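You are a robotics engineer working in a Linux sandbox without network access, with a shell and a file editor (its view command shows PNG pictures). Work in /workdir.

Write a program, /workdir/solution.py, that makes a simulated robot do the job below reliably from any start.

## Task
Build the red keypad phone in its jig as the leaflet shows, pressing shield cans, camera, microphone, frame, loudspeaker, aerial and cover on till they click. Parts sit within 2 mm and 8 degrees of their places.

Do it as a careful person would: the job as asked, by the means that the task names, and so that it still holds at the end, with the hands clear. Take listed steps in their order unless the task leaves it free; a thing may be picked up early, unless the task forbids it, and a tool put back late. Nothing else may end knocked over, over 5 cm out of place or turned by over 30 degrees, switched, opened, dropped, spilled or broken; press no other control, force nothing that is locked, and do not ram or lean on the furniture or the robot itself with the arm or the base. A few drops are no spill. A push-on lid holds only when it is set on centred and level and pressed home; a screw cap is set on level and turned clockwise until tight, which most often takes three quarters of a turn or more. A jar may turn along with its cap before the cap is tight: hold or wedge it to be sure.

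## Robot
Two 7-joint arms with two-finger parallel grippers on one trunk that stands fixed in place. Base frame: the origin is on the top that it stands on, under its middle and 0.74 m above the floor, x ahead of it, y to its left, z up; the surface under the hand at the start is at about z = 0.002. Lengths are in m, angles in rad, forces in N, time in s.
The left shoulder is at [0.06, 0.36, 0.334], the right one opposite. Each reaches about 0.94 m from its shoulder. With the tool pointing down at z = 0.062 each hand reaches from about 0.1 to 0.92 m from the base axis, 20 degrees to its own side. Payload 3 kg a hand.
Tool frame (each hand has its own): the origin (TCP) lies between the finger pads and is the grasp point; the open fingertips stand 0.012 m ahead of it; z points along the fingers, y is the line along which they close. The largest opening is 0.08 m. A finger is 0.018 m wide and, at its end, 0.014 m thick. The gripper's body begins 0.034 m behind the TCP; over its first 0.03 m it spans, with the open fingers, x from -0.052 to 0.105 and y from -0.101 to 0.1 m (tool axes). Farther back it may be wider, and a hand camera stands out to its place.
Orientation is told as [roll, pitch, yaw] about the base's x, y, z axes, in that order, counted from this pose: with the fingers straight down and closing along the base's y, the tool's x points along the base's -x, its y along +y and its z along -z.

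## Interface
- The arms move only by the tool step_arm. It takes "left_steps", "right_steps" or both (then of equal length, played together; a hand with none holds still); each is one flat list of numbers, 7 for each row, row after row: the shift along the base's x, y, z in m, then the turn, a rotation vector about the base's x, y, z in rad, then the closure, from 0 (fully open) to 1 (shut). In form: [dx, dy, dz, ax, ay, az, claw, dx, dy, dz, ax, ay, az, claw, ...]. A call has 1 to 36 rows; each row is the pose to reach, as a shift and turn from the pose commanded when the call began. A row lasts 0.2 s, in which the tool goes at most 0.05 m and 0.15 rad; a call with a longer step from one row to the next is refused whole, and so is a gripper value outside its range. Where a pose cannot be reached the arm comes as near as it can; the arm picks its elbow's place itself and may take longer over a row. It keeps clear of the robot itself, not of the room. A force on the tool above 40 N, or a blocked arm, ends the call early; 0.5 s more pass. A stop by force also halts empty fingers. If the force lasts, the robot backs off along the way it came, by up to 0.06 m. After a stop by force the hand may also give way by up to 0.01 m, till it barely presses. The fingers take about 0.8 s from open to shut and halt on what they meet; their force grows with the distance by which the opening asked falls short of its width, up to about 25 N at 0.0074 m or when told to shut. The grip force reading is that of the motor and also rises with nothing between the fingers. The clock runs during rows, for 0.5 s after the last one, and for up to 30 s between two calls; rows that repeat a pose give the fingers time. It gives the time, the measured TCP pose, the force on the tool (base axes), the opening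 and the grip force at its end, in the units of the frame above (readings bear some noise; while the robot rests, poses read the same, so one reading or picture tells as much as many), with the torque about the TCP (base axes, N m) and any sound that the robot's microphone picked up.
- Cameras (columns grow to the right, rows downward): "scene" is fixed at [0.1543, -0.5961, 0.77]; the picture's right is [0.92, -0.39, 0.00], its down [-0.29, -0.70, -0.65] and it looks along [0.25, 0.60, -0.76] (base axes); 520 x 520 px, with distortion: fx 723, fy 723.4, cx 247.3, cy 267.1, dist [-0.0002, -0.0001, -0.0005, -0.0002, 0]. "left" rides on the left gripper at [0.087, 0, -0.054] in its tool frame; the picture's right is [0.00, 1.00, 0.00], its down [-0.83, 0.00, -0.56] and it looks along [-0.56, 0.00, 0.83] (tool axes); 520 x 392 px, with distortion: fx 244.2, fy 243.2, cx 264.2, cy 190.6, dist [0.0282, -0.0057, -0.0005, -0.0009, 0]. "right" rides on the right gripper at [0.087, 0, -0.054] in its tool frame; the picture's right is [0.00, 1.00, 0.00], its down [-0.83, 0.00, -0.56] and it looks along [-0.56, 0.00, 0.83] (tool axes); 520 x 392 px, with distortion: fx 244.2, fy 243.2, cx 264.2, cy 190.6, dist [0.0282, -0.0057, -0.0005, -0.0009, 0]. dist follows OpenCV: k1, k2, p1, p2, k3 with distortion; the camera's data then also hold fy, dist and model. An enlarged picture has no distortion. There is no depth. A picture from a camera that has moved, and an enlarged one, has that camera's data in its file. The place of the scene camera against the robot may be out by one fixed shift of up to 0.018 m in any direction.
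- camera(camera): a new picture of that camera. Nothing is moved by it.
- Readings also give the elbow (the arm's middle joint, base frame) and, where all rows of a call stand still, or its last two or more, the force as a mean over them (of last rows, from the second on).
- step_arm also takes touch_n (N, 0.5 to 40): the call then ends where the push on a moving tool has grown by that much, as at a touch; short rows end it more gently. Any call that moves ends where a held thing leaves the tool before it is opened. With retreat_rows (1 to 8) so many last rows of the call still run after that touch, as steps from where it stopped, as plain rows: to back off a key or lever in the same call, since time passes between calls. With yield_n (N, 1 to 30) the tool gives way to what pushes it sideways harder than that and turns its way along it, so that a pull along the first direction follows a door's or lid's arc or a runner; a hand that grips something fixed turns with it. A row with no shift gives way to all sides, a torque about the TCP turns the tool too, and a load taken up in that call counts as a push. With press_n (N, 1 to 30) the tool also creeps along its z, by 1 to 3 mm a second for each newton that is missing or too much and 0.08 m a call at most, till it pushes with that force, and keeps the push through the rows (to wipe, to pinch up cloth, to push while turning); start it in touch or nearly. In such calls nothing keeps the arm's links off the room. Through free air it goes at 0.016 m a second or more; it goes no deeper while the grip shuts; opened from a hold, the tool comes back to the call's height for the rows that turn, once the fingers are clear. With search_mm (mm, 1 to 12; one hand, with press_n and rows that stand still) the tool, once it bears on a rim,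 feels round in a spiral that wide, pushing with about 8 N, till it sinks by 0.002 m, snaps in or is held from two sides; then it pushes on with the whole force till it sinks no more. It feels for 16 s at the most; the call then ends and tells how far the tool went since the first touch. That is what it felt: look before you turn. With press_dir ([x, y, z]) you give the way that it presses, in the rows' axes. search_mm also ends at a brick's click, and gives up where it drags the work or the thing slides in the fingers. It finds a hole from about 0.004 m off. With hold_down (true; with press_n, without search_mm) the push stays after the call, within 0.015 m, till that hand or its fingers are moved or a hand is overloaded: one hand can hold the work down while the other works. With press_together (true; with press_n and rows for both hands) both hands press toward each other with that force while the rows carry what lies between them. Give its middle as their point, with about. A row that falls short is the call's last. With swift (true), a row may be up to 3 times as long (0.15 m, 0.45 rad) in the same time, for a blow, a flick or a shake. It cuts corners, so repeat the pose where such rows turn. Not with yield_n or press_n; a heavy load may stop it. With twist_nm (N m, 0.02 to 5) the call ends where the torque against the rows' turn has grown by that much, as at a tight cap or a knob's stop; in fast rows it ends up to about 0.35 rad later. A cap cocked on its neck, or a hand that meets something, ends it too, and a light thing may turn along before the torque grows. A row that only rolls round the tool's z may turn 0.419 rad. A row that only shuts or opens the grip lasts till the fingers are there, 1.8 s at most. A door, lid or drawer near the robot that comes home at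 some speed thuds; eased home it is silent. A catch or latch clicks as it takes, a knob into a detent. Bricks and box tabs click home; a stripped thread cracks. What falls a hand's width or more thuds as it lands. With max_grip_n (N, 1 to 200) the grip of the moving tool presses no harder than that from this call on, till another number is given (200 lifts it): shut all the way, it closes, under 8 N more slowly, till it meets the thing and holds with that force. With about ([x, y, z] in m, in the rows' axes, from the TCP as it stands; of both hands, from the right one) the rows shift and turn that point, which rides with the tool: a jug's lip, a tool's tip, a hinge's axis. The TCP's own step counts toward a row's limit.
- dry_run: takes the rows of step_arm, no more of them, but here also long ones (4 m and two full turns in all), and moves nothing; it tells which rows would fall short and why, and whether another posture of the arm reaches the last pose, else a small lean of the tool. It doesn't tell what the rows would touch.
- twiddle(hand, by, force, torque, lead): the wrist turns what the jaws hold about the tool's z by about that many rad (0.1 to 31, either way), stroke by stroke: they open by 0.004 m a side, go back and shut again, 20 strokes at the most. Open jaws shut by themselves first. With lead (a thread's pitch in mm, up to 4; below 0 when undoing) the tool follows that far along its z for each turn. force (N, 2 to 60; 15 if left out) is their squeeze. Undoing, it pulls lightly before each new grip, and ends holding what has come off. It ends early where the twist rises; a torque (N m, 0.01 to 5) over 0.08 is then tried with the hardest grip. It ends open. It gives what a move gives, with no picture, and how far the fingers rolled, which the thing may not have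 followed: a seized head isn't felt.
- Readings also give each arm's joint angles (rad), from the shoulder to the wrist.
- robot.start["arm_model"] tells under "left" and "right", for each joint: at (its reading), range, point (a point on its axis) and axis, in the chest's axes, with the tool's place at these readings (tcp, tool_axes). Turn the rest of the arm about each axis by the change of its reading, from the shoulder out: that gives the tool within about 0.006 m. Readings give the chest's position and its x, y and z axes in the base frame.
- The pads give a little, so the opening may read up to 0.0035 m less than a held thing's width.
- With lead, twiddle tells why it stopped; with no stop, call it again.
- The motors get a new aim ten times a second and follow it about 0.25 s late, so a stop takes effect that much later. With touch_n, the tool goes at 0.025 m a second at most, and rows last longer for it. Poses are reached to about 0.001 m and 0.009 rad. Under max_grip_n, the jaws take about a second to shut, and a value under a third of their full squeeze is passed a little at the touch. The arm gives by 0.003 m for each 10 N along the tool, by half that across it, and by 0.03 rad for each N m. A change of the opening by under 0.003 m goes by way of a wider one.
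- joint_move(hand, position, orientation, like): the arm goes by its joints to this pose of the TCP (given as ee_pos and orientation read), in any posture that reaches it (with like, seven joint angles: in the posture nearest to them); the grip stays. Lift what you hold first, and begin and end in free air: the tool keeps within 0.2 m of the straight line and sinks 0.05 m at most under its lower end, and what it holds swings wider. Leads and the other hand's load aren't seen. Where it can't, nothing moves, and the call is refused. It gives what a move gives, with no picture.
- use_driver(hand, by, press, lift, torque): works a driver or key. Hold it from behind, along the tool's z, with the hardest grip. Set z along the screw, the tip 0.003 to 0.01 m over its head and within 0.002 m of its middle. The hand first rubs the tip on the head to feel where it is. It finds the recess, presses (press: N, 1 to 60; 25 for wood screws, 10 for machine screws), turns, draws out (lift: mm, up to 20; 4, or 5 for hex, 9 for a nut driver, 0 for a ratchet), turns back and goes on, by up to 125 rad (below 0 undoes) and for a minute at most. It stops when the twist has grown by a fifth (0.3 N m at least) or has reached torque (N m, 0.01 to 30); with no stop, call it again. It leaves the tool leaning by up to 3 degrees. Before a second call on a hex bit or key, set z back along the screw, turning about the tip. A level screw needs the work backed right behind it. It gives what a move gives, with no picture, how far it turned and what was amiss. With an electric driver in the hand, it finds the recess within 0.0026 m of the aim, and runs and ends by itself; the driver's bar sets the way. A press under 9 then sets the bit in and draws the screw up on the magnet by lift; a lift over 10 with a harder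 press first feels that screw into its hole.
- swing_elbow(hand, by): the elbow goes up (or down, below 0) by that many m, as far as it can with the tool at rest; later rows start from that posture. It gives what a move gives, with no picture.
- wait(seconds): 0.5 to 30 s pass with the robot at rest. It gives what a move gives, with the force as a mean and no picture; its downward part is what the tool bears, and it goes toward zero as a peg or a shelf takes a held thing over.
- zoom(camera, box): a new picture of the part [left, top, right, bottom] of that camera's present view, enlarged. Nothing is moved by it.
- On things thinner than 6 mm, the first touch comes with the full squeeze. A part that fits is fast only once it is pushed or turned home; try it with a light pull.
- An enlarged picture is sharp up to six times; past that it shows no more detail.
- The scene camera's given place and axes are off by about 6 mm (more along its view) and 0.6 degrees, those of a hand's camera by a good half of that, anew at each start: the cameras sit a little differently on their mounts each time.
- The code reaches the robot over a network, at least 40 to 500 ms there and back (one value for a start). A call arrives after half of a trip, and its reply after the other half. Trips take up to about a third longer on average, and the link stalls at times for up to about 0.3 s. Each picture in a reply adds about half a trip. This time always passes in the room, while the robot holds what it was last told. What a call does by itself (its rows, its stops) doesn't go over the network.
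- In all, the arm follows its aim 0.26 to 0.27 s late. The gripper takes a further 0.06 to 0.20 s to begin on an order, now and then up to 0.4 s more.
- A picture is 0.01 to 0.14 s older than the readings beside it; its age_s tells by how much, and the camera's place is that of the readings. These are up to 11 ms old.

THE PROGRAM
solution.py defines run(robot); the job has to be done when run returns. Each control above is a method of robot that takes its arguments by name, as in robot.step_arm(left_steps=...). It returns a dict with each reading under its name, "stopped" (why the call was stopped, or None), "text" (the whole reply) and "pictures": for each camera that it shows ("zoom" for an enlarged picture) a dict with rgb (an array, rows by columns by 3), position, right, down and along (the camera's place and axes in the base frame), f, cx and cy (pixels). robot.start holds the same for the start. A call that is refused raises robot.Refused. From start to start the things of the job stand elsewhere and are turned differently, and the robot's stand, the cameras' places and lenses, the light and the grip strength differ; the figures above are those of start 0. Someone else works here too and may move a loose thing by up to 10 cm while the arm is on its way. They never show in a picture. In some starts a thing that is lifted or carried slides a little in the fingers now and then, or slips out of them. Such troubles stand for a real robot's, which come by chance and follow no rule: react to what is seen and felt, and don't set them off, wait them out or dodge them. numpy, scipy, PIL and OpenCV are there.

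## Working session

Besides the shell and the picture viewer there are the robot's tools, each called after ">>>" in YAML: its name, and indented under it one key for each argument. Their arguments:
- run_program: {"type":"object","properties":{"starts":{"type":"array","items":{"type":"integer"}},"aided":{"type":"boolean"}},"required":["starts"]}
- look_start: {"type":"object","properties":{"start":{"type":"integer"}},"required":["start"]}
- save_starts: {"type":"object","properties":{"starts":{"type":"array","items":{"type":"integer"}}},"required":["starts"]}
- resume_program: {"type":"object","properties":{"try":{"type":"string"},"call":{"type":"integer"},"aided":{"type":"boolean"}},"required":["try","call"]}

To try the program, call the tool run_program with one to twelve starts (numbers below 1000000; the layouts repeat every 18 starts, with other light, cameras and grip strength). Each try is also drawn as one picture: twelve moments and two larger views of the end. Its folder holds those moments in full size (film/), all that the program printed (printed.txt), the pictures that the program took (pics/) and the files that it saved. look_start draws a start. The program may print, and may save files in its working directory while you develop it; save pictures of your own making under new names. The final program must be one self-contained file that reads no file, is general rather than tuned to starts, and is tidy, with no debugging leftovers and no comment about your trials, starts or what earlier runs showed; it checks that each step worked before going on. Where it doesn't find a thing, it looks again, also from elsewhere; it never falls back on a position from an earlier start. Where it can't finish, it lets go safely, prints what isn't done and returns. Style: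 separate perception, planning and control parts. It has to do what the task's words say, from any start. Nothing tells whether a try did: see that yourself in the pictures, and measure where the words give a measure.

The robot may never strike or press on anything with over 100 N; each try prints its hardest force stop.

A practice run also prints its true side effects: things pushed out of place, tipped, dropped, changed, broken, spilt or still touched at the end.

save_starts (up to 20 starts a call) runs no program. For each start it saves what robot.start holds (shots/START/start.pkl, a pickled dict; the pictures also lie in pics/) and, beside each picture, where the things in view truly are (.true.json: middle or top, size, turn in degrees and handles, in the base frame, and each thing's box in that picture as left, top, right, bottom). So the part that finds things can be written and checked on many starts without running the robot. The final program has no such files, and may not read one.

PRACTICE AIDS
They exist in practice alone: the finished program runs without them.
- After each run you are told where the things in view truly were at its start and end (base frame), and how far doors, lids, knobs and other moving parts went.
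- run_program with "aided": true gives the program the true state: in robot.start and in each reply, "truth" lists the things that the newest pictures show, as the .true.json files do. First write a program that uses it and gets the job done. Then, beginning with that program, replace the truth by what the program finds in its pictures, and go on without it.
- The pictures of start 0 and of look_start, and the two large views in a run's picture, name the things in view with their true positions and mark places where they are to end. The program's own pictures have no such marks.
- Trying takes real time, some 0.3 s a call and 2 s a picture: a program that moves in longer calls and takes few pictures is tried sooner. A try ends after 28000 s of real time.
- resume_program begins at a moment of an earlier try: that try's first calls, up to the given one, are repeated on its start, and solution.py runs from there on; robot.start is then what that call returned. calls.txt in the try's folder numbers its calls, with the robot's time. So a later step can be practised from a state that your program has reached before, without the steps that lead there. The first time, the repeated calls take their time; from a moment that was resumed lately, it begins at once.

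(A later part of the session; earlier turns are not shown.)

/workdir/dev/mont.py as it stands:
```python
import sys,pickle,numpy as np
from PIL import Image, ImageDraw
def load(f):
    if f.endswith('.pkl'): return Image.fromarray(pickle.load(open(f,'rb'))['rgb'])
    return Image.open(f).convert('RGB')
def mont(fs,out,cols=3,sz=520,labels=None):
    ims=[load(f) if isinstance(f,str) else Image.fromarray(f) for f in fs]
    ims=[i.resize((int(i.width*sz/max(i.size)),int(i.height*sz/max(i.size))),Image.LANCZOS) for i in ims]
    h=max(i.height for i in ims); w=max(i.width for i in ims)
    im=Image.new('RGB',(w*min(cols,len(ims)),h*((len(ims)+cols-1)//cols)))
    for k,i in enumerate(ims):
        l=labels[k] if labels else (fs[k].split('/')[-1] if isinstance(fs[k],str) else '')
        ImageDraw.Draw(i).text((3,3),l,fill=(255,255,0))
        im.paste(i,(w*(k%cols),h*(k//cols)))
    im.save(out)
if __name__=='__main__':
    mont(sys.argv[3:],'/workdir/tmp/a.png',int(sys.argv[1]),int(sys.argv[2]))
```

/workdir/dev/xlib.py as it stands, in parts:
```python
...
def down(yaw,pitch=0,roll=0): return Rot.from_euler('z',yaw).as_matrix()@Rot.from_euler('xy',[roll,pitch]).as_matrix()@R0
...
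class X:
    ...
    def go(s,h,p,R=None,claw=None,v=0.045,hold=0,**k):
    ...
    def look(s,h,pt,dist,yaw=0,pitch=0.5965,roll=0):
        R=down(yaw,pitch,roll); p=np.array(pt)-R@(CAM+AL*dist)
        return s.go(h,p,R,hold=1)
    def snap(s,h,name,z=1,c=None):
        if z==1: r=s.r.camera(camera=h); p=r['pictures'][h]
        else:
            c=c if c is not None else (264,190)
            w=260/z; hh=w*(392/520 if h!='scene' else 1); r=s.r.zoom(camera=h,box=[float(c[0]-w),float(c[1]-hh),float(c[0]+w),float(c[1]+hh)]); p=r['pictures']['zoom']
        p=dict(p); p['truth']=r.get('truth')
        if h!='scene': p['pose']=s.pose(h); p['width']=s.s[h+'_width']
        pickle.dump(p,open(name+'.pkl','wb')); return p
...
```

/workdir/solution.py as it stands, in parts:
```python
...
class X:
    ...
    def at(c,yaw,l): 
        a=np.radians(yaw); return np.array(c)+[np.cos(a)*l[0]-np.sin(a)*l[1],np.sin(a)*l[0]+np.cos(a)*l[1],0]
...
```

View /workdir/runs/006_start0/film.png

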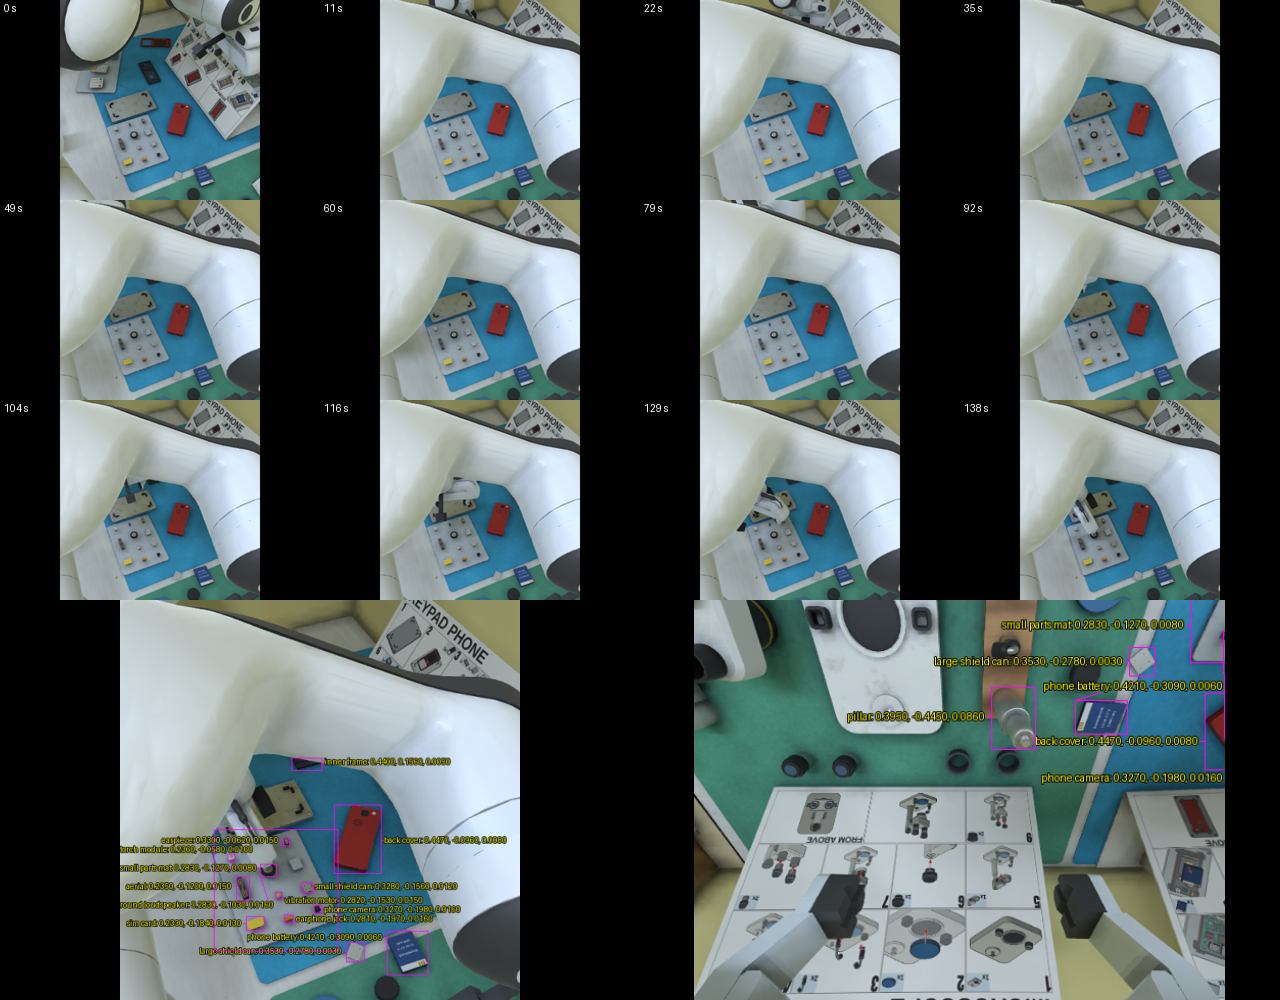

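```bash
mkdir -p /workdir/src; cd /workdir
cat > src/a_base.py <<'EOF'
"""Builds the red keypad phone in its jig.

Lengths are in millimetres and angles in radians; only the calls to the robot use metres.
Sections: geometry, part models, perception, planning, control, the job.
"""
import itertools
from dataclasses import dataclass, field

import cv2
import numpy as np
from scipy.ndimage import gaussian_filter1d
from scipy.optimize import least_squares
from scipy.spatial.transform import Rotation

# ======================================================================================
# Geometry: poses are 4 x 4 matrices
# ======================================================================================

UP = np.array([0.0, 0.0, 1.0])
FINGERS_DOWN = np.diag([-1.0, 1.0, -1.0, 1.0])


def pose(position=(0, 0, 0), turn=(0, 0, 0)):
    """Pose from a position and a rotation vector."""
    T = np.eye(4)
    T[:3, :3] = cv2.Rodrigues(np.array(turn, float))[0]
    T[:3, 3] = position
    return T


def flat(x, y, z=0.0, yaw=0.0):
    return pose((x, y, z), (0, 0, yaw))


def inverse(T):
    out = np.eye(4)
    out[:3, :3] = T[:3, :3].T
    out[:3, 3] = -T[:3, :3].T @ T[:3, 3]
    return out


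def apply(T, points):
    return np.asarray(points, float) @ T[:3, :3].T + T[:3, 3]


def shifted(T, shift):
    """T moved along the base axes."""
    out = T.copy()
    out[:3, 3] += shift
    return out


def raised(T, height):
    return shifted(T, (0, 0, height))


def rotvec(R):
    return Rotation.from_matrix(R[:3, :3]).as_rotvec()


def yaw_of(T):
    return np.arctan2(T[1, 0] - T[0, 1], T[0, 0] + T[1, 1])


def tilt_of(T):
    return np.arccos(np.clip(T[2, 2], -1, 1))


def levelled(T):
    return flat(*T[:3, 3], yaw_of(T))


def wrap(angle, period=2 * np.pi):
    return (angle + period / 2) % period - period / 2


def unit(v):
    return v / np.maximum(np.linalg.norm(v, axis=-1, keepdims=True), 1e-12)


def tool_down(x, y, z, yaw):
    return flat(x, y, z, yaw) @ FINGERS_DOWN


def between(A, B, share):
    """Pose on the straight way from A to B."""
    T = pose(turn=share * rotvec(B[:3, :3] @ A[:3, :3].T)) @ A
    T[:3, 3] = A[:3, 3] + share * (B[:3, 3] - A[:3, 3])
    return T


EOF
cat > src/e_kin.py <<'EOF'
# ======================================================================================
# Planning: arm kinematics
# ======================================================================================


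def turn_about(axis, angle):
    """Rotation matrices (n, 3, 3) about unit axes (n, 3) by angles (n)."""
    K = np.cross(np.eye(3), axis[..., None, :])
    s, c = np.sin(angle)[..., None, None], np.cos(angle)[..., None, None]
    return np.eye(3) + s * K + (1 - c) * (K @ K)


def angle_about(axis, a, b):
    """Angle about the axis that takes a to b; both stand square to it."""
    return np.arctan2(np.sum(axis * np.cross(a, b), -1), np.sum(a * b, -1))


class Kinematics:
    """Forward and closed-form inverse kinematics of one arm, from the robot's arm model."""

    def __init__(self, model, chest):
        self.at = np.array(model["at"])
        self.limits = np.array(model["range"])
        self.axes = unit(np.array(model["axis"]))
        self.points = apply(chest, 1000 * np.array(model["point"]))
        self.axes = self.axes @ chest[:3, :3].T
        self.tool = np.eye(4)
        self.tool[:3, :3] = Rotation.from_matrix(np.array(model["tool_axes"]).T).as_matrix()
        self.tool[:3, 3] = 1000 * np.array(model["tcp"])
        self.tool = chest @ self.tool
        shoulder, upper, elbow, wrist, _, flange = self.points[1:]
        self.shoulder = shoulder
        self.upper_arm, self.forearm = np.linalg.norm(elbow - shoulder), np.linalg.norm(wrist - elbow)
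        along = self.tool[:3, 2]
        self.wrist_back = (self.tool[:3, 3] - wrist) @ along
        aside = self.tool[:3, 3] - wrist - self.wrist_back * along
        self.wrist_aside = np.linalg.norm(aside)
        upper_axis = unit(upper - shoulder)
        fore_axis = self.axes[4] * np.sign(self.axes[4] @ (elbow - wrist))
        self.upper_offset = np.arccos(upper_axis @ unit(elbow - shoulder))
        self.fore_offset = np.arccos(fore_axis @ unit(elbow - wrist))
        plane = np.cross(fore_axis, shoulder - wrist)
        natural = [upper_axis, plane, fore_axis, np.cross(along, aside), along]
        self.signs = [np.sign(a @ b) for a, b in zip(self.axes[2:], natural)]

    def forward(self, q):
        """Joint points (n, 7, 3), joint axes (n, 7, 3) and tool poses (n, 4, 4) for angles (n, 7)."""
        q = np.atleast_2d(q)
        R, t = np.tile(np.eye(3), (len(q), 1, 1)), np.zeros((len(q), 3))
        points, axes = [], []
        for i in range(7):
            points.append(R @ self.points[i] + t)
            axes.append(R @ self.axes[i])
            R = turn_about(axes[i], q[:, i] - self.at[i]) @ R
            t = points[i] - R @ self.points[i]
        tools = np.tile(np.eye(4), (len(q), 1, 1))
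        tools[:, :3, :3], tools[:, :3, 3] = R @ self.tool[:3, :3], R @ self.tool[:3, 3] + t
        return np.stack(points, 1), np.stack(axes, 1), tools

    def postures(self, T, steps=120):
        """All joint angles (n, 7) within the limits that reach T, sampled round the tool's axis."""
        phi = np.tile(np.linspace(0, 2 * np.pi, steps, endpoint=False), 4)[:, None]
        branch = np.tile(np.repeat([1.0, -1.0], steps), 2)[:, None]
        flip = np.repeat([1.0, -1.0], 2 * steps)[:, None]
        along = np.broadcast_to(T[:3, 2], (len(phi), 3))
        aside = np.cos(phi) * T[:3, 0] + np.sin(phi) * T[:3, 1]
        wrist = T[:3, 3] - self.wrist_back * along - self.wrist_aside * aside
        span = np.linalg.norm(self.shoulder - wrist, axis=1, keepdims=True)
        back = (self.shoulder - wrist) / span
        a, b = self.upper_arm, self.forearm
        with np.errstate(invalid="ignore"):
            at_wrist = np.arccos((b * b + span**2 - a * a) / (2 * b * span)) + self.fore_offset
            at_shoulder = np.arccos((a * a + span**2 - b * b) / (2 * a * span)) + self.upper_offset
            u, v = np.sum(back * aside, 1, keepdims=True), np.sum(back * along, 1, keepdims=True)
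            lean = np.arctan2(v, u) + branch * np.arccos(np.cos(at_wrist) / np.hypot(u, v))
        fore = np.cos(lean) * aside + np.sin(lean) * along
        plane = unit(np.cross(fore, back))
        upper = -np.cos(at_shoulder) * back + np.sin(at_shoulder) * np.cross(back, plane)
        wanted = [s * w for s, w in zip(self.signs, [upper, plane, fore, np.cross(along, aside), along])]
        wanted = [flip * unit(np.cross(self.axes[0], upper))] + wanted + [T[:3, 0]]
        held = list(self.axes[1:]) + [self.tool[:3, 0]]
        R, q = np.tile(np.eye(3), (len(phi), 1, 1)), np.zeros((len(phi), 7))
        for i in range(7):
            axis = R @ self.axes[i]
            angle = angle_about(axis, R @ held[i], wanted[i])
            R = turn_about(axis, angle) @ R
            middle = self.limits[i].mean()
            q[:, i] = middle + wrap(self.at[i] + angle - middle)
        return q[self.joint_room(q) > 0]

    def joint_room(self, q):
        """How far the joint nearest to a limit stands from it."""
        return np.minimum(q - self.limits[:, 0], self.limits[:, 1] - q).min(-1)


EOF
cat > dev/k0.py <<'EOF'
import pickle,time
exec(open('src/a_base.py').read()); exec(open('src/e_kin.py').read())
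np.set_printoptions(suppress=True,linewidth=170,precision=2)
d=pickle.load(open('shots/4/start.pkl','rb'))
for h in('right','left'):
    K=Kinematics(d['arm_model'][h],flat(0,0,334))
    T=tool_down(400,100,20,.3); t=time.time(); Q=K.postures(T); print(time.time()-t,len(Q),K.wrist_back,K.wrist_aside,K.upper_arm,K.forearm)
    print(np.abs(K.forward(Q)[2]-T).max(0))
for r in (140,170,200,230,260,300,340):
  for z in (20,110):
    o=[]
    for yaw in range(-180,180,45):
        Q=K.postures(tool_down(60+r,360,z,np.radians(yaw)))
        o.append(K.joint_room(Q).max() if len(Q) else -1)
    print(r,z,np.array(o),Q[K.joint_room(Q).argmax()] if len(Q) else '')
EOF
python3 dev/k0.py
```

```text
0.002020120620727539 47 207.07234545396904 88.00075992962849 326.60313838051223 392.76489150635655
[[0.   0.   0.   0.1 ]
 [0.   0.   0.   0.16]
 [0.   0.   0.   0.2 ]
 [0.   0.   0.   0.  ]]
0.0022966861724853516 84 206.98892907299646 88.10240201727795 326.60015309243204 392.69907053620585
[[0.   0.   0.   0.07]
 [0.   0.   0.   0.04]
 [0.   0.   0.   0.06]
 [0.   0.   0.   0.  ]]
140 20 [0.09 0.09 0.09 0.09 0.09 0.09 0.09 0.09] [-0.36  0.27  0.11  2.95 -2.77  0.08 -1.41]
140 110 [0.03 0.03 0.03 0.03 0.03 0.03 0.03 0.03] [-0.69 -0.19  0.53  3.01 -2.83 -0.31 -1.26]
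170 20 [0.17 0.17 0.17 0.17 0.17 0.17 0.17 0.17] [-0.27  0.29  0.03  2.87 -2.69  0.02 -1.47]
170 110 [0.11 0.11 0.11 0.11 0.11 0.11 0.11 0.11] [-1.13 -0.17  0.95  2.92 -2.73 -0.34 -1.36]
200 20 [0.24 0.24 0.24 0.24 0.24 0.24 0.24 0.24] [ 0.16  0.32  0.06  2.79  2.62 -0.04 -0.05]
200 110 [0.2 0.2 0.2 0.2 0.2 0.2 0.2 0.2] [-1.58  0.17  1.76  2.84  2.66 -0.37 -0.16]
230 20 [0.32 0.32 0.32 0.32 0.32 0.32 0.32 0.32] [ 0.04  0.35  0.16  2.71  2.54 -0.1   0.  ]
230 110 [0.18 0.18 0.18 0.18 0.18 0.18 0.18 0.18] [-1.94 -0.18  1.79  2.74 -2.68 -0.4  -1.36]
260 20 [0.4 0.4 0.4 0.4 0.4 0.4 0.4 0.4] [-0.09  0.39  0.28  2.64  2.42 -0.16  0.1 ]
260 110 [0.15 0.15 0.15 0.15 0.15 0.15 0.15 0.15] [-2.23 -0.21  2.1   2.64 -2.7  -0.43 -1.31]
300 20 [0.32 0.32 0.32 0.32 0.32 0.32 0.32 0.32] [ 0.19  0.47 -0.34  2.49 -2.51 -0.26 -1.52]
300 110 [0.13 0.13 0.13 0.13 0.13 0.13 0.13 0.13] [-1.16 -1.03  1.56  2.91  1.42  1.04  1.47]
340 20 [0.33 0.33 0.33 0.33 0.33 0.33 0.33 0.33] [-1.44 -1.27  1.93  2.7   1.77  1.15  1.36]
340 110 [0.25 0.25 0.25 0.25 0.25 0.25 0.25 0.25] [-1.31 -0.99  1.61  2.79  1.38  1.02  1.47]
```

```bash
cd /workdir; cat src/a_base.py src/e_kin.py dev/xlib.py > solution.py; cat >> solution.py <<'EOF'
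np.set_printoptions(suppress=True,linewidth=170,precision=2)
MOUNT=pose((86.45,0,-53.7),(-.468,-.4665,1.520))
def run(robot):
    x=X(robot); K={h:Kinematics(robot.start['arm_model'][h],flat(0,0,334)) for h in('left','right')}
    x.look('right',[.36,0,0],.42); x.snap('right','s0',z=1.0001)
    x.go('right',[.36,-.3,.35],down(0))
    x.look('left',[.4,.3,0],.42); x.snap('left','s1',z=1.0001)
    x.look('left',[.34,.62,0],.42); x.snap('left','s2',z=1.0001)
    def jm(h,T,like=None,best=None):
        if like is None:
            Q=K[h].postures(T); like=Q[best(Q)] if best else Q[K[h].joint_room(Q).argmax()]
        try: r=robot.joint_move(hand=h,position=list(T[:3,3]/1000),orientation=list(Rotation.from_matrix((T@FINGERS_DOWN)[:3,:3]).as_euler('xyz')),like=list(like))
        except robot.Refused as e: print('REFUSED',e); return
        x.s.update(r); print('jm',T[:3,3],like,'->',x.s[h+'_joint angles'],x.s[h+'_ee_pos'],r['clock'],r['stopped']); return r
    def tcp(h):
        p=x.snap(h,'tmp',z=6); T=np.eye(4); T[:3,:3]=Rotation.from_matrix(np.array([p['right'],p['down'],p['along']]).T).as_matrix(); T[:3,3]=p['position']*1000
        return T@inverse(MOUNT)
    def steps(h):
        T0=tcp(h)
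        for d in [(.3,0,0,0)]*3+[(-.3,0,0,0)]*3+[(0,.3,0,0)]*2+[(0,-.3,0,0)]*2+[(0,0,-.3,0)]*2+[(0,0,.3,0)]*2+[(0,0,0,.005)]*2+[(0,0,-10,0),(0,0,10,0),(0,0,0,0)]:
            r=robot.step_arm(**{h+'_steps':[d[0]/1000,d[1]/1000,d[2]/1000,0,0,d[3],0]}); x.s.update(r); T=tcp(h)
            print(d,T[:3,3]-T0[:3,3],rotvec(T@inverse(T0))*1000,np.array(r[h+'_ee_pos'])*1000-T[:3,3])
        print(r[h+'_joint angles'])
    r=jm('left',tool_down(380,560,150,0),best=lambda Q:np.argmin(abs(Q[:,2])+abs(Q[:,4]))); print(r['text'][:300])
    x.go('left',[.38,.56,.06]); steps('left'); x.go('left',[.38,.56,.15])
    jm('left',tool_down(300,400,110,0))
    jm('left',tool_down(265,390,100,0))
    x.go('left',[.265,.39,.04]); print(x.s['text'][:400]); steps('left')
    x.go('left',[.265,.39,.1]); print(x.s['left_joint angles'])
    for yaw in (-90,-180,90):
        jm('left',tool_down(265,390,100,np.radians(yaw)))
        print(robot.dry_run(left_steps=[0,0,-.04,0,0,0,0,0,0,-.08,0,0,0,0,-.04,0,-.08,0,0,0,0,-.06,0,-.08,0,0,0,0,-.08,0,-.08,0,0,0,0]))
EOF
```

```text
(no output)
```

>>> run_program:
  starts: [4]
  aided: true

```text
start 4: the program crashed; ended at 2 s after 2 calls; force stops 0; side effects: none; picture: runs/007_start4/film.png
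truly, at the start (base frame, m): front shell middle [0.452, 0.708, 0.006], turned 133.0 degrees; earpiece middle [0.193, 0.27, 0.015], turned -75.0 degrees; earphone jack middle [0.183, 0.126, 0.016], turned -75.0 degrees; torch module middle [0.101, 0.248, 0.016], turned -75.0 degrees; sim card middle [0.133, 0.126, 0.013], turned -75.0 degrees; phone battery middle [0.443, 0.084, 0.006], turned -72.0 degrees; large shield can middle [0.144, 0.09, 0.006], turned -41.0 degrees; small shield can middle [0.217, 0.179, 0.012], turned -75.0 degrees; inner frame middle [0.38, 0.409, 0.005], turned 7.0 degrees; round loudspeaker middle [0.159, 0.217, 0.016], turned -75.0 degrees; aerial middle [0.117, 0.188, 0.015], turned -75.0 degrees; back cover middle [0.398, 0.231, 0.008], turned -8.0 degrees; leaflet middle [0.552, 0.355, 0.135], turned -90.0 degrees; eyecup middle [0.435, -0.08, 0.012], turned -90.0 degrees; pillar middle [0.345, -0.095, 0.086], turned -90.0 degrees; clamp knob middle [0.315, 0.0, 0.014], turned -90.0 degrees
truly, at the end (base frame, m): front shell middle [0.452, 0.708, 0.006], turned 133.0 degrees; earpiece middle [0.193, 0.27, 0.015], turned -75.0 degrees; vibration motor middle [0.172, 0.169, 0.015], turned -75.0 degrees; earphone jack middle [0.183, 0.126, 0.016], turned -75.0 degrees; torch module middle [0.101, 0.248, 0.016], turned -75.0 degrees; sim card middle [0.133, 0.126, 0.013], turned -75.0 degrees; phone battery middle [0.443, 0.084, 0.006], turned -72.0 degrees; large shield can middle [0.144, 0.09, 0.006], turned -41.0 degrees; small shield can middle [0.217, 0.179, 0.012], turned -75.0 degrees; phone camera middle [0.227, 0.138, 0.016], turned -75.0 degrees; microphone middle [0.147, 0.262, 0.014], turned -75.0 degrees; inner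 frame middle [0.38, 0.409, 0.005], turned 7.0 degrees; round loudspeaker middle [0.159, 0.217, 0.016], turned -75.0 degrees; aerial middle [0.117, 0.188, 0.015], turned -75.0 degrees; back cover middle [0.398, 0.231, 0.008], turned -8.0 degrees; leaflet middle [0.552, 0.355, 0.135], turned -90.0 degrees
Traceback (most recent call last):
  File "solution.py", line 238, in run
    x.look('right',[.36,0,0],.42); x.snap('right','s0',z=1.0001)
                                   ~~~~~~^^^^^^^^^^^^^^^^^^^^^^^
  File "solution.py", line 218, in snap
    w=260/z; hh=w*(392/520 if h!='scene' else 1); r=s.r.zoom(camera=h,box=[float(c[0]-w),float(c[1]-hh),float(c[0]+w),float(c[1]+hh)]); p=r['pictures']['zoom']
                                                    ~~~~~~~~^^^^^^^^^^^^^^^^^^^^^^^^^^^^^^^^^^^^^^^^^^^^^^^^^^^^^^^^^^^^^^^^^^^^^^^^^^
Refused: -5.980401959803999 is not a number from 0 to 392
```

```bash
cd /workdir; cut -c1-700 runs/007_start4/printed.txt; cd runs/007_start4; python3 ../../dev/mont.py 3 520 s2.pkl s1.pkl s0.pkl film/09* film/10* film/11*
```

```text
Traceback (most recent call last):
  File "solution.py", line 238, in run
    x.look('right',[.36,0,0],.42); x.snap('right','s0',z=1.0001)
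                                   ~~~~~~^^^^^^^^^^^^^^^^^^^^^^^
  File "solution.py", line 218, in snap
    w=260/z; hh=w*(392/520 if h!='scene' else 1); r=s.r.zoom(camera=h,box=[float(c[0]-w),float(c[1]-hh),float(c[0]+w),float(c[1]+hh)]); p=r['pictures']['zoom']
                                                    ~~~~~~~~^^^^^^^^^^^^^^^^^^^^^^^^^^^^^^^^^^^^^^^^^^^^^^^^^^^^^^^^^^^^^^^^^^^^^^^^^^
Refused: -5.980401959803999 is not a number from 0 to 392Traceback (most recent call last):
  File "/workdir/runs/007_start4/../../dev/mont.py", line 17, in <module>
    mont(sys.argv[3:],'/workdir/tmp/a.png',int(sys.argv[1]),int(sys.argv[2]))
    ~~~~^^^^^^^^^^^^^^^^^^^^^^^^^^^^^^^^^^^^^^^^^^^^^^^^^^^^^^^^^^^^^^^^^^^^^
  File "/workdir/runs/007_start4/../../dev/mont.py", line 7, in mont
    ims=[load(f) if isinstance(f,str) else Image.fromarray(f) for f in fs]
         ~~~~^^^
  File "/workdir/runs/007_start4/../../dev/mont.py", line 4, in load
    if f.endswith('.pkl'): return Image.fromarray(pickle.load(open(f,'rb'))['rgb'])
                                                              ~~~~^^^^^^^^
FileNotFoundError: [Errno 2] No such file or directory: 's2.pkl'
```

View /workdir/tmp/a.png

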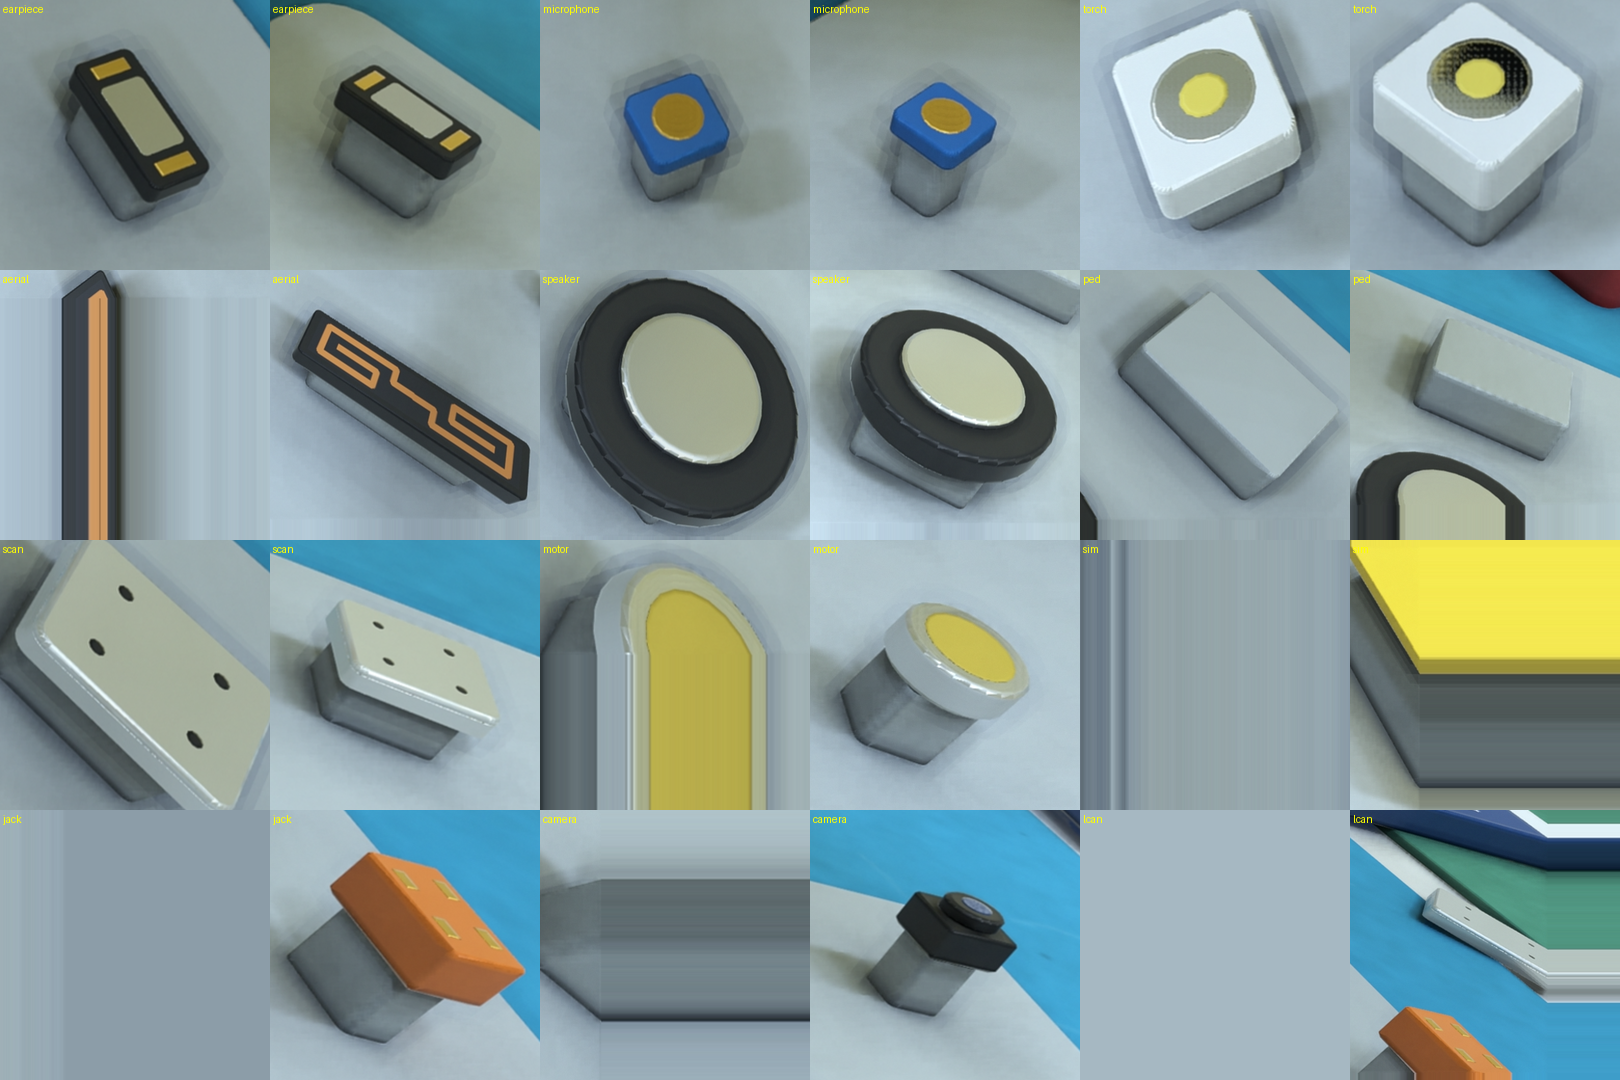

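```bash
cd /workdir; sed -i 's/c=c if c is not None else (264,190)/c=c if c is not None else (260,196)/' dev/xlib.py solution.py
```

```text
(no output)
```

>>> run_program:
  starts: [4]
  aided: true

```text
start 4: the program ran to its end; ended at 78 s after 98 calls; force stops 0; side effects: none; picture: runs/008_start4/film.png
truly, at the start (base frame, m): front shell middle [0.452, 0.708, 0.006], turned 133.0 degrees; earpiece middle [0.193, 0.27, 0.015], turned -75.0 degrees; earphone jack middle [0.183, 0.126, 0.016], turned -75.0 degrees; torch module middle [0.101, 0.248, 0.016], turned -75.0 degrees; sim card middle [0.133, 0.126, 0.013], turned -75.0 degrees; phone battery middle [0.443, 0.084, 0.006], turned -72.0 degrees; large shield can middle [0.144, 0.09, 0.006], turned -41.0 degrees; small shield can middle [0.217, 0.179, 0.012], turned -75.0 degrees; inner frame middle [0.38, 0.409, 0.005], turned 7.0 degrees; round loudspeaker middle [0.159, 0.217, 0.016], turned -75.0 degrees; aerial middle [0.117, 0.188, 0.015], turned -75.0 degrees; back cover middle [0.398, 0.231, 0.008], turned -8.0 degrees; leaflet middle [0.552, 0.355, 0.135], turned -90.0 degrees; eyecup middle [0.435, -0.08, 0.012], turned -90.0 degrees; pillar middle [0.345, -0.095, 0.086], turned -90.0 degrees; clamp knob middle [0.315, 0.0, 0.014], turned -90.0 degrees
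truly, at the end (base frame, m): front shell middle [0.452, 0.708, 0.006], turned 133.0 degrees; earpiece middle [0.193, 0.27, 0.015], turned -75.0 degrees; earphone jack middle [0.183, 0.126, 0.016], turned -75.0 degrees; torch module middle [0.101, 0.248, 0.016], turned -75.0 degrees; sim card middle [0.133, 0.126, 0.013], turned -75.0 degrees; phone battery middle [0.443, 0.084, 0.006], turned -72.0 degrees; large shield can middle [0.144, 0.09, 0.006], turned -41.0 degrees; small shield can middle [0.217, 0.179, 0.012], turned -75.0 degrees; inner frame middle [0.38, 0.409, 0.005], turned 7.0 degrees; round loudspeaker middle [0.159, 0.217, 0.016], turned -75.0 degrees; aerial middle [0.117, 0.188, 0.015], turned -75.0 degrees; back cover middle [0.398, 0.231, 0.008], turned -8.0 degrees; small parts mat middle [0.165, 0.194, 0.008], turned -75.0 degrees; ribbed parts mat middle [0.122, 0.556, 0.007], turned -101.0 degrees; leaflet middle [0.552, 0.355, 0.135], turned -90.0 degrees; microscope head middle [0.265, -0.385, 0.054], turned -6.0 degrees
ere)", 'left hand would fall short': "row 3, 4, 5 (row 3: the arm would meet the robot's body; short by 0.036 m and 0.0 rad; no clear posture reaches the last pose from here)", 'truth': [{'name': 'front shell', 'centre': [0.452, 0.708, 0.006], 'size': [0.054, 0.128, 0.008], 'yaw': 133.0, 'tilt': 0, 'foot_top_z': [0.002, 0.01]}, {'name': 'earpiece', 'centre': [0.193, 0.27, 0.015], 'size': [0.015, 0.007, 0.003], 'yaw': -75.0, 'tilt': 0, 'foot_top_z': [0.013, 0.016]}, {'name': 'earphone jack', 'centre': [0.183, 0.126, 0.016], 'size': [0.007, 0.013, 0.005], 'yaw': -75.0, 'tilt': 0, 'foot_top_z': [0.013, 0.018]}, {'name': 'torch module', 'centre': [0.101, 0.248, 0.016], 'size': [0.01, 0.009, 0.006], 'yaw': -75.0, 'tilt': 0, 'foot_top_z':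 [0.013, 0.019]}, {'name': 'sim card', 'centre': [0.133, 0.126, 0.013], 'size': [0.015, 0.025, 0.001], 'yaw': -75.0, 'tilt': 0, 'foot_top_z': [0.013, 0.014]}, {'name': 'phone battery', 'centre': [0.443, 0.084, 0.006], 'size': [0.04, 0.055, 0.007], 'yaw': -72.0, 'tilt': 0, 'foot_top_z': [0.002, 0.009]}, {'name': 'large shield can', 'centre': [0.144, 0.09, 0.006], 'size': [0.024, 0.02, 0.003], 'yaw': -41.0, 'tilt': 19, 'foot_top_z': [0.0, 0.013]}, {'name': 'small shield can', 'centre': [0.217, 0.179, 0.012], 'size': [0.015, 0.013, 0.003], 'yaw': -75.0, 'tilt': 0, 'foot_top_z': [0.011, 0.014]}, {'name': 'inner frame', 'centre': [0.38, 0.409, 0.005], 'size': [0.05, 0.124, 0.007], 'yaw': 7.0, 'tilt': 0, 'foot_top_z': [0.002, 0.009]}, {'name': 'round loudspeaker', 'centre': [0.159, 0.217, 0.016], 'size': [0.024, 0.024, 0.006], 'yaw': -75.0, 'tilt': 0, 'foot_top_z': [0.013, 0.019]}, {'name': 'aerial', 'centre': [0.117, 0.188, 0.015], 'size': [0.04, 0.009, 0.004], 'yaw': -75.0, 'tilt': 0, 'foot_top_z': [0.013, 0.018]}, {'name': 'back cover', 'centre': [0.398, 0.231, 0.008], 'size': [0.054, 0.128, 0.012], 'yaw': -8.0, 'tilt': 0, 'foot_top_z': [0.002, 0.014]}, {'name': 'small parts mat', 'centre': [0.165, 0.194, 0.008], 'size': [0.186, 0.146, 0.011], 'yaw': -75.0, 'tilt': 0, 'foot_top_z': [0.002, 0.013]}, {'name': 'ribbed parts mat', 'centre': [0.122, 0.556, 0.007], 'size': [0.236, 0.146, 0.011], 'yaw': -101.0, 'tilt': 1, 'foot_top_z': [0.0, 0.014]}, {'name': 'leaflet', 'centre': [0.552, 0.355, 0.135], 'size': [0.42, 0.193, 0.265], 'yaw': -90.0, 'tilt': 0, 'foot_top_z': [0.002, 0.267]}, {'name': 'pillar', 'centre': [0.345, -0.095, 0.086], 'size': [0.03, 0.03, 0.148], 'yaw': -90.0, 'tilt': 0, 'foot_top_z': [0.012, 0.16]}], 'pictures': {}}
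```

```bash
cd /workdir; cut -c1-700 runs/008_start4/printed.txt; cd runs/008_start4; python3 ../../dev/mont.py 3 480 s2.pkl s1.pkl s0.pkl film/09* film/10* film/11*
```

```text
jm [380. 560. 150.] [-0.64 -0.14  0.08  2.8   0.02  0.48 -0.58] -> [-0.639, -0.14, 0.086, 2.796, 0.028, 0.489, -0.576] [0.3802, 0.5598, 0.1501] 11.1 None
clock: 11.1
left_ee_pos: [0.3802, 0.5598, 0.1501]
left_orientation: [-0.002, 0.002, 0.004]
left_contact_force: [0.1, 0.5, -0.3]
left_torque: [0.03, -0.01, 0.01]
left_width: 0.0802
left_grasp_force: 0.0
left_joint angles: [-0.639, -0.14, 0.086, 2.796, 0.028, 0.489, -0.576]
left_elbow: [0.0931, 0.3777
(0.3, 0, 0, 0) [ 0.39  1.12 -0.81] [0.1  0.14 0.2 ] [ 0.85  0.86 -0.05]
(0.3, 0, 0, 0) [ 0.39  1.02 -0.81] [0.22 0.14 0.13] [0.85 0.86 0.05]
(0.3, 0, 0, 0) [ 1.1   1.84 -0.7 ] [-0.04  0.    0.45] [0.54 0.94 0.04]
(-0.3, 0, 0, 0) [ 0.91  1.34 -0.59] [ 0.16 -0.17  0.35] [0.53 0.94 0.03]
(-0.3, 0, 0, 0) [ 0.91  1.34 -0.69] [ 0.04 -0.14  0.41] [0.43 0.94 0.13]
(-0.3, 0, 0, 0) [ 0.91  1.33 -0.69] [ 0.07 -0.14  0.32] [0.43 0.95 0.13]
(0, 0.3, 0, 0) [ 0.91  1.33 -0.69] [ 0.07 -0.14  0.32] [0.53 0.95 0.13]
(0, 0.3, 0, 0) [ 0.91  1.34 -0.69] [ 0.11 -0.14  0.4 ] [0.53 0.94 0.13]
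(0, -0.3, 0, 0) [ 0.91  1.34 -0.69] [ 0.11 -0.14  0.4 ] [0.43 0.94 0.13]
(0, -0.3, 0, 0) [ 0.91  1.33 -0.69] [ 0.07 -0.14  0.32] [0.43 0.95 0.13]
(0, 0, -0.3, 0) [ 0.91  1.33 -0.69] [ 0.07 -0.14  0.32] [0.53 0.95 0.13]
(0, 0, -0.3, 0) [ 0.91  1.42 -1.89] [-0.17 -0.14  0.34] [0.83 0.96 0.13]
(0, 0, 0.3, 0) [ 0.81  1.23 -0.78] [-0.03 -0.25  0.42] [0.82 1.05 0.32]
(0, 0, 0.3, 0) [ 0.8   1.21 -0.9 ] [-0.21  0.03  0.27] [0.74 0.97 0.24]
(0, 0, 0, 0.005) [ 0.8   1.21 -0.9 ] [-0.14  0.03  0.25] [0.74 0.97 0.24]
(0, 0, 0, 0.005) [ 0.91  1.47 -1.08] [-0.17 -0.2   8.98] [0.63 0.71 0.42]
(0, 0, -10, 0) [ -0.42   1.77 -10.82] [-0.28  0.26  9.11] [1.16 0.91 0.66]
(0, 0, 10, 0) [-0.29  1.59 -0.98] [-0.03 -0.2   9.21] [0.73 0.99 0.12]
(0, 0, 0, 0) [-0.31  1.57 -1.01] [-0.03  0.12  8.87] [0.85 1.12 0.05]
[-0.628, 0.185, 0.056, 2.775, -0.049, 0.183, -0.515]
jm [300. 400. 110.] [-1.25  0.2   1.23  2.7   2.66 -0.42 -2.72] -> [-1.283, 0.211, 1.274, 2.705, 2.632, -0.422, -2.684] [0.3, 0.3999, 0.11] 37.0 None
jm [265. 390. 100.] [-1.43  0.17  1.46  2.82  2.63 -0.35 -2.62] -> [-1.445, 0.175, 1.487, 2.824, 2.608, -0.347, -2.595] [0.2648, 0.3901, 0.1001] 38.2 None
clock: 39.1
left_ee_pos: [0.2651, 0.3894, 0.0854]
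left_orientation: [-0.002, 0.0, 0.0]
left_contact_force: [0.3, 0.6, -1.1]
left_torque: [0.0, 0.01, 0.01]
left_width: 0.0802
left_grasp_force: 0.0
left_joint angles: [-1.196, 0.195, 1.274, 2.841, 2.48, -0.304, -2.431]
left_elbow: [0.1654, 0.4111, 0.6385]
left hand out of reach, approached as far as the arm can: row 1 (row 1: the arm would meet the r
(0.3, 0, 0, 0) [ 0.3   0.52 -0.5 ] [ 0.65 -0.   -0.17] [ 0.94  0.8  -0.11]
(0.3, 0, 0, 0) [ 0.19  0.55 -0.51] [0.72 0.14 0.12] [0.95 0.77 0.4 ]
(0.3, 0, 0, 0) [ 0.19  0.55 -0.51] [0.72 0.14 0.12] [0.95 0.77 0.4 ]
(-0.3, 0, 0, 0) [ 0.19  0.55 -0.51] [0.72 0.14 0.12] [0.95 0.77 0.4 ]
(-0.3, 0, 0, 0) [ 0.19  0.55 -0.51] [0.72 0.14 0.12] [0.95 0.77 0.4 ]
(-0.3, 0, 0, 0) [ 0.2   0.55 -0.51] [0.72 0.08 0.12] [0.95 0.77 0.39]
(0, 0.3, 0, 0) [ 0.19  0.55 -0.51] [0.72 0.14 0.12] [0.95 0.77 0.4 ]
(0, 0.3, 0, 0) [-0.19  1.95 -0.58] [ 0.45 -0.22  0.32] [0.93 0.96 0.17]
(0, -0.3, 0, 0) [-0.67  0.85 -0.46] [ 0.84 -0.5   0.11] [ 0.81  0.96 -0.16]
(0, -0.3, 0, 0) [-0.58  0.86 -0.47] [ 0.66 -0.36  0.33] [ 0.82  0.95 -0.15]
(0, 0, -0.3, 0) [-0.19  1.85 -0.48] [ 0.38 -0.22  0.33] [ 0.83  0.67 -0.03]
(0, 0, -0.3, 0) [-0.19  1.86 -0.48] [ 0.62 -0.28  0.26] [0.83 0.66 0.06]
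(0, 0, 0.3, 0) [ 0.61  1.35 -0.58] [ 0.3  -0.2   0.42] [ 0.73  0.76 -0.03]
(0, 0, 0.3, 0) [ 0.51  1.46 -0.58] [ 0.39 -0.2   0.5 ] [ 0.73  0.75 -0.03]
(0, 0, 0, 0.005) [ 0.41  0.74 -0.79] [ 0.57 -0.16  9.34] [0.54 0.88 0.27]
(0, 0, 0, 0.005) [ 0.4   0.81 -0.79] [ 0.57 -0.14  9.01] [0.74 0.91 0.17]
(0, 0, -10, 0) [ 0.4   0.81 -0.79] [ 0.57 -0.14  9.01] [0.74 1.01 0.17]
(0, 0, 10, 0) [0.22 0.41 8.74] [ 0.94 -0.46  8.79] [ 0.82  1.21 -0.05]
(0, 0, 0, 0) [0.31 0.39 8.62] [ 0.33 -0.23  8.99] [ 0.73  1.12 -0.03]
[-1.333, 0.183, 1.386, 2.829, 2.559, -0.33, -2.525]
[-1.447, 0.173, 1.485, 2.824, 2.613, -0.347, -2.595]
jm [265. 390. 100.] [-2.   -0.18  1.66  2.82 -2.61 -0.35  0.73] -> [-1.977, -0.176, 1.641, 2.827, -2.594, -0.346, 0.714] [0.2654, 0.39, 0.1] 67.1 None
{'stopped': None, 'text': "left hand would fall short: row 2, 3, 4, 5 (row 2: the arm would meet the robot's body; short by 0.031 m and 0.0 rad; no clear posture reaches the last pose from here)", 'left hand would fall short': "row 2, 3, 4, 5 (row 2: the arm would meet the robot's body; short by 0.031 m and 0.0 rad; no clear posture reaches the last pose from here)", 'truth': [{'name': 'front shell', 'centre': [0.452, 0.708, 0.006], 'size': [0.054, 0.128, 0.008], 'yaw': 133.0, 'tilt': 0, 'foot_top_z': [0.002, 0.01]}, {'name': 'earpiece', 'centre': [0.193, 0.27, 0.015], 'size': [0.015, 0.007, 0.003], 'yaw': -75.0, 'tilt': 0, 'foot_top_z': [0.013, 0.016]}, {'name': 'earphone jack', 'centre': [
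jm [265. 390. 100.] [-1.43  0.17  1.46  2.82  2.63 -0.35  0.52] -> [-1.456, 0.173, 1.492, 2.824, 2.615, -0.344, 0.539] [0.2647, 0.3904, 0.1002] 75.1 None
{'stopped': None, 'text': "left hand would fall short: row 4, 5 (row 4: the arm would meet the robot's body; short by 0.007 m and 0.0 rad; no clear posture reaches the last pose from here; it does with the tool turned by [-0.367, 0.367, 0.0] rad about the base axes)", 'left hand would fall short': "row 4, 5 (row 4: the arm would meet the robot's body; short by 0.007 m and 0.0 rad; no clear posture reaches the last pose from here; it does with the tool turned by [-0.367, 0.367, 0.0] rad about the base axes)", 'truth': [{'name': 'front shell', 'centre': [0.452, 0.708, 0.006], 'size': [0.054, 0.128, 0.008], 'yaw': 133.0, 'tilt': 0, 'foot_top_z': [0.002, 0.01]}, {'name': 'earpiece', 'centre': [0
jm [265. 390. 100.] [-1.43  0.17  1.46  2.82  2.63 -0.35 -1.05] -> [-1.454, 0.188, 1.504, 2.829, 2.573, -0.351, -0.984] [0.2652, 0.39, 0.0997] 78.1 None
{'stopped': None, 'text': "left hand would fall short: row 3, 4, 5 (row 3: the arm would meet the robot's body; short by 0.036 m and 0.0 rad; no clear posture reaches the last pose from here)", 'left hand would fall short': "row 3, 4, 5 (row 3: the arm would meet the robot's body; short by 0.036 m and 0.0 rad; no clear posture reaches the last pose from here)", 'truth': [{'name': 'front shell', 'centre': [0.452, 0.708, 0.006], 'size': [0.054, 0.128, 0.008], 'yaw': 133.0, 'tilt': 0, 'foot_top_z': [0.002, 0.01]}, {'name': 'earpiece', 'centre': [0.193, 0.27, 0.015], 'size': [0.015, 0.007, 0.003], 'yaw': -75.0, 'tilt': 0, 'foot_top_z': [0.013, 0.016]}, {'name': 'earphone jack', 'centre': [0.183,
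```

```bash
cd /workdir
cat src/a_base.py src/e_kin.py dev/xlib.py > solution.py; cat >> solution.py <<'EOF'
np.set_printoptions(suppress=True,linewidth=170,precision=2)
MOUNT=pose((86.45,0,-53.7),(-.468,-.4665,1.520))
def run(robot):
    x=X(robot); h='left'; log=[]
    x.go('right',[0.4,-0.5,0.3])
    x.go(h,[.42,.2,.27]); x.go(h,[.4,.15,.1])
    def tcp():
        p=x.snap(h,'tmp',z=6); T=np.eye(4); T[:3,:3]=Rotation.from_matrix(np.array([p['right'],p['down'],p['along']]).T).as_matrix(); T[:3,3]=p['position']*1000
        return T@inverse(MOUNT)
    c=np.zeros(6)
    def do(tag,d,n=1,**k):
        nonlocal c
        d=np.r_[d,np.zeros(6-len(d))]; c=c+d
        r=robot.step_arm(left_steps=[*map(float,d/1000),0]*n,**k); T=tcp()
        log.append((tag,c.copy(),T[:3,3],rotvec(T@FINGERS_DOWN)*1000,np.array(r[h+'_ee_pos'])*1000,r['clock'],r['stopped']))
    for i in range(4): do('zero',(0,0,0))
    for i in range(20): do('x+',(.2,0,0))
    for i in range(10): do('x-',(-.2,0,0))
    for i in range(10): do('y+long',(0,.2,0),n=6)
    for i in range(8): do('z',(0,0,-3))
    for i in range(6): do('ztouch',(0,0,-3),touch_n=5)
    for i in range(8): do('xtouch',(.25,0,0),touch_n=5)
    for i in range(8): do('xyield',(.25,0,0),yield_n=20,n=2)
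    for i in range(8): do('yaw',(0,0,0,0,0,3))
    for i in range(4): do('big',(20*(-1)**i,0,0))
    pickle.dump(log,open('log.pkl','wb'))
EOF
```

```text
(no output)
```

>>> run_program:
  starts: [0]
  aided: true

```text
start 0: the program ran to its end; ended at 92 s after 175 calls; force stops 0; side effects: none; picture: runs/009_start0/film.png
truly, at the start (base frame, m): front shell middle [0.536, 0.316, 0.006], turned -115.0 degrees; keypad middle [0.234, 0.167, 0.015], turned -111.0 degrees; display middle [0.267, 0.24, 0.015], turned -118.0 degrees; earpiece middle [0.33, -0.062, 0.015], turned -91.0 degrees; circuit board middle [0.3, 0.315, 0.015], turned -112.0 degrees; vibration motor middle [0.282, -0.153, 0.015], turned -91.0 degrees; earphone jack middle [0.281, -0.197, 0.016], turned -91.0 degrees; torch module middle [0.236, -0.058, 0.016], turned -91.0 degrees; sim card middle [0.233, -0.184, 0.013], turned -91.0 degrees; phone battery middle [0.421, -0.309, 0.006], turned 176.0 degrees; large shield can middle [0.353, -0.278, 0.003], turned -134.0 degrees; small shield can middle [0.328, -0.156, 0.012], turned -91.0 degrees; phone camera middle [0.327, -0.198, 0.016], turned -91.0 degrees; microphone middle [0.284, -0.057, 0.014], turned -91.0 degrees; inner frame middle [0.44, 0.156, 0.005], turned -2.0 degrees; round loudspeaker middle [0.283, -0.103, 0.016], turned -91.0 degrees
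truly, at the end (base frame, m): front shell middle [0.536, 0.316, 0.006], turned -115.0 degrees; earpiece middle [0.33, -0.062, 0.015], turned -91.0 degrees; vibration motor middle [0.282, -0.153, 0.015], turned -91.0 degrees; earphone jack middle [0.281, -0.197, 0.016], turned -91.0 degrees; torch module middle [0.236, -0.058, 0.016], turned -91.0 degrees; sim card middle [0.233, -0.184, 0.013], turned -91.0 degrees; phone battery middle [0.421, -0.309, 0.006], turned 176.0 degrees; large shield can middle [0.353, -0.278, 0.003], turned -134.0 degrees; small shield can middle [0.328, -0.156, 0.012], turned -91.0 degrees; phone camera middle [0.327, -0.198, 0.016], turned -91.0 degrees; microphone middle [0.284, -0.057, 0.014], turned -91.0 degrees; inner frame middle [0.44, 0.156, 0.005], turned -2.0 degrees; round loudspeaker middle [0.283, -0.103, 0.016], turned -91.0 degrees; aerial middle [0.235, -0.12, 0.015], turned -91.0 degrees; back cover middle [0.447, -0.096, 0.008], turned -39.0 degrees; pillar middle [0.395, -0.445, 0.086], turned -90.0 degrees
```

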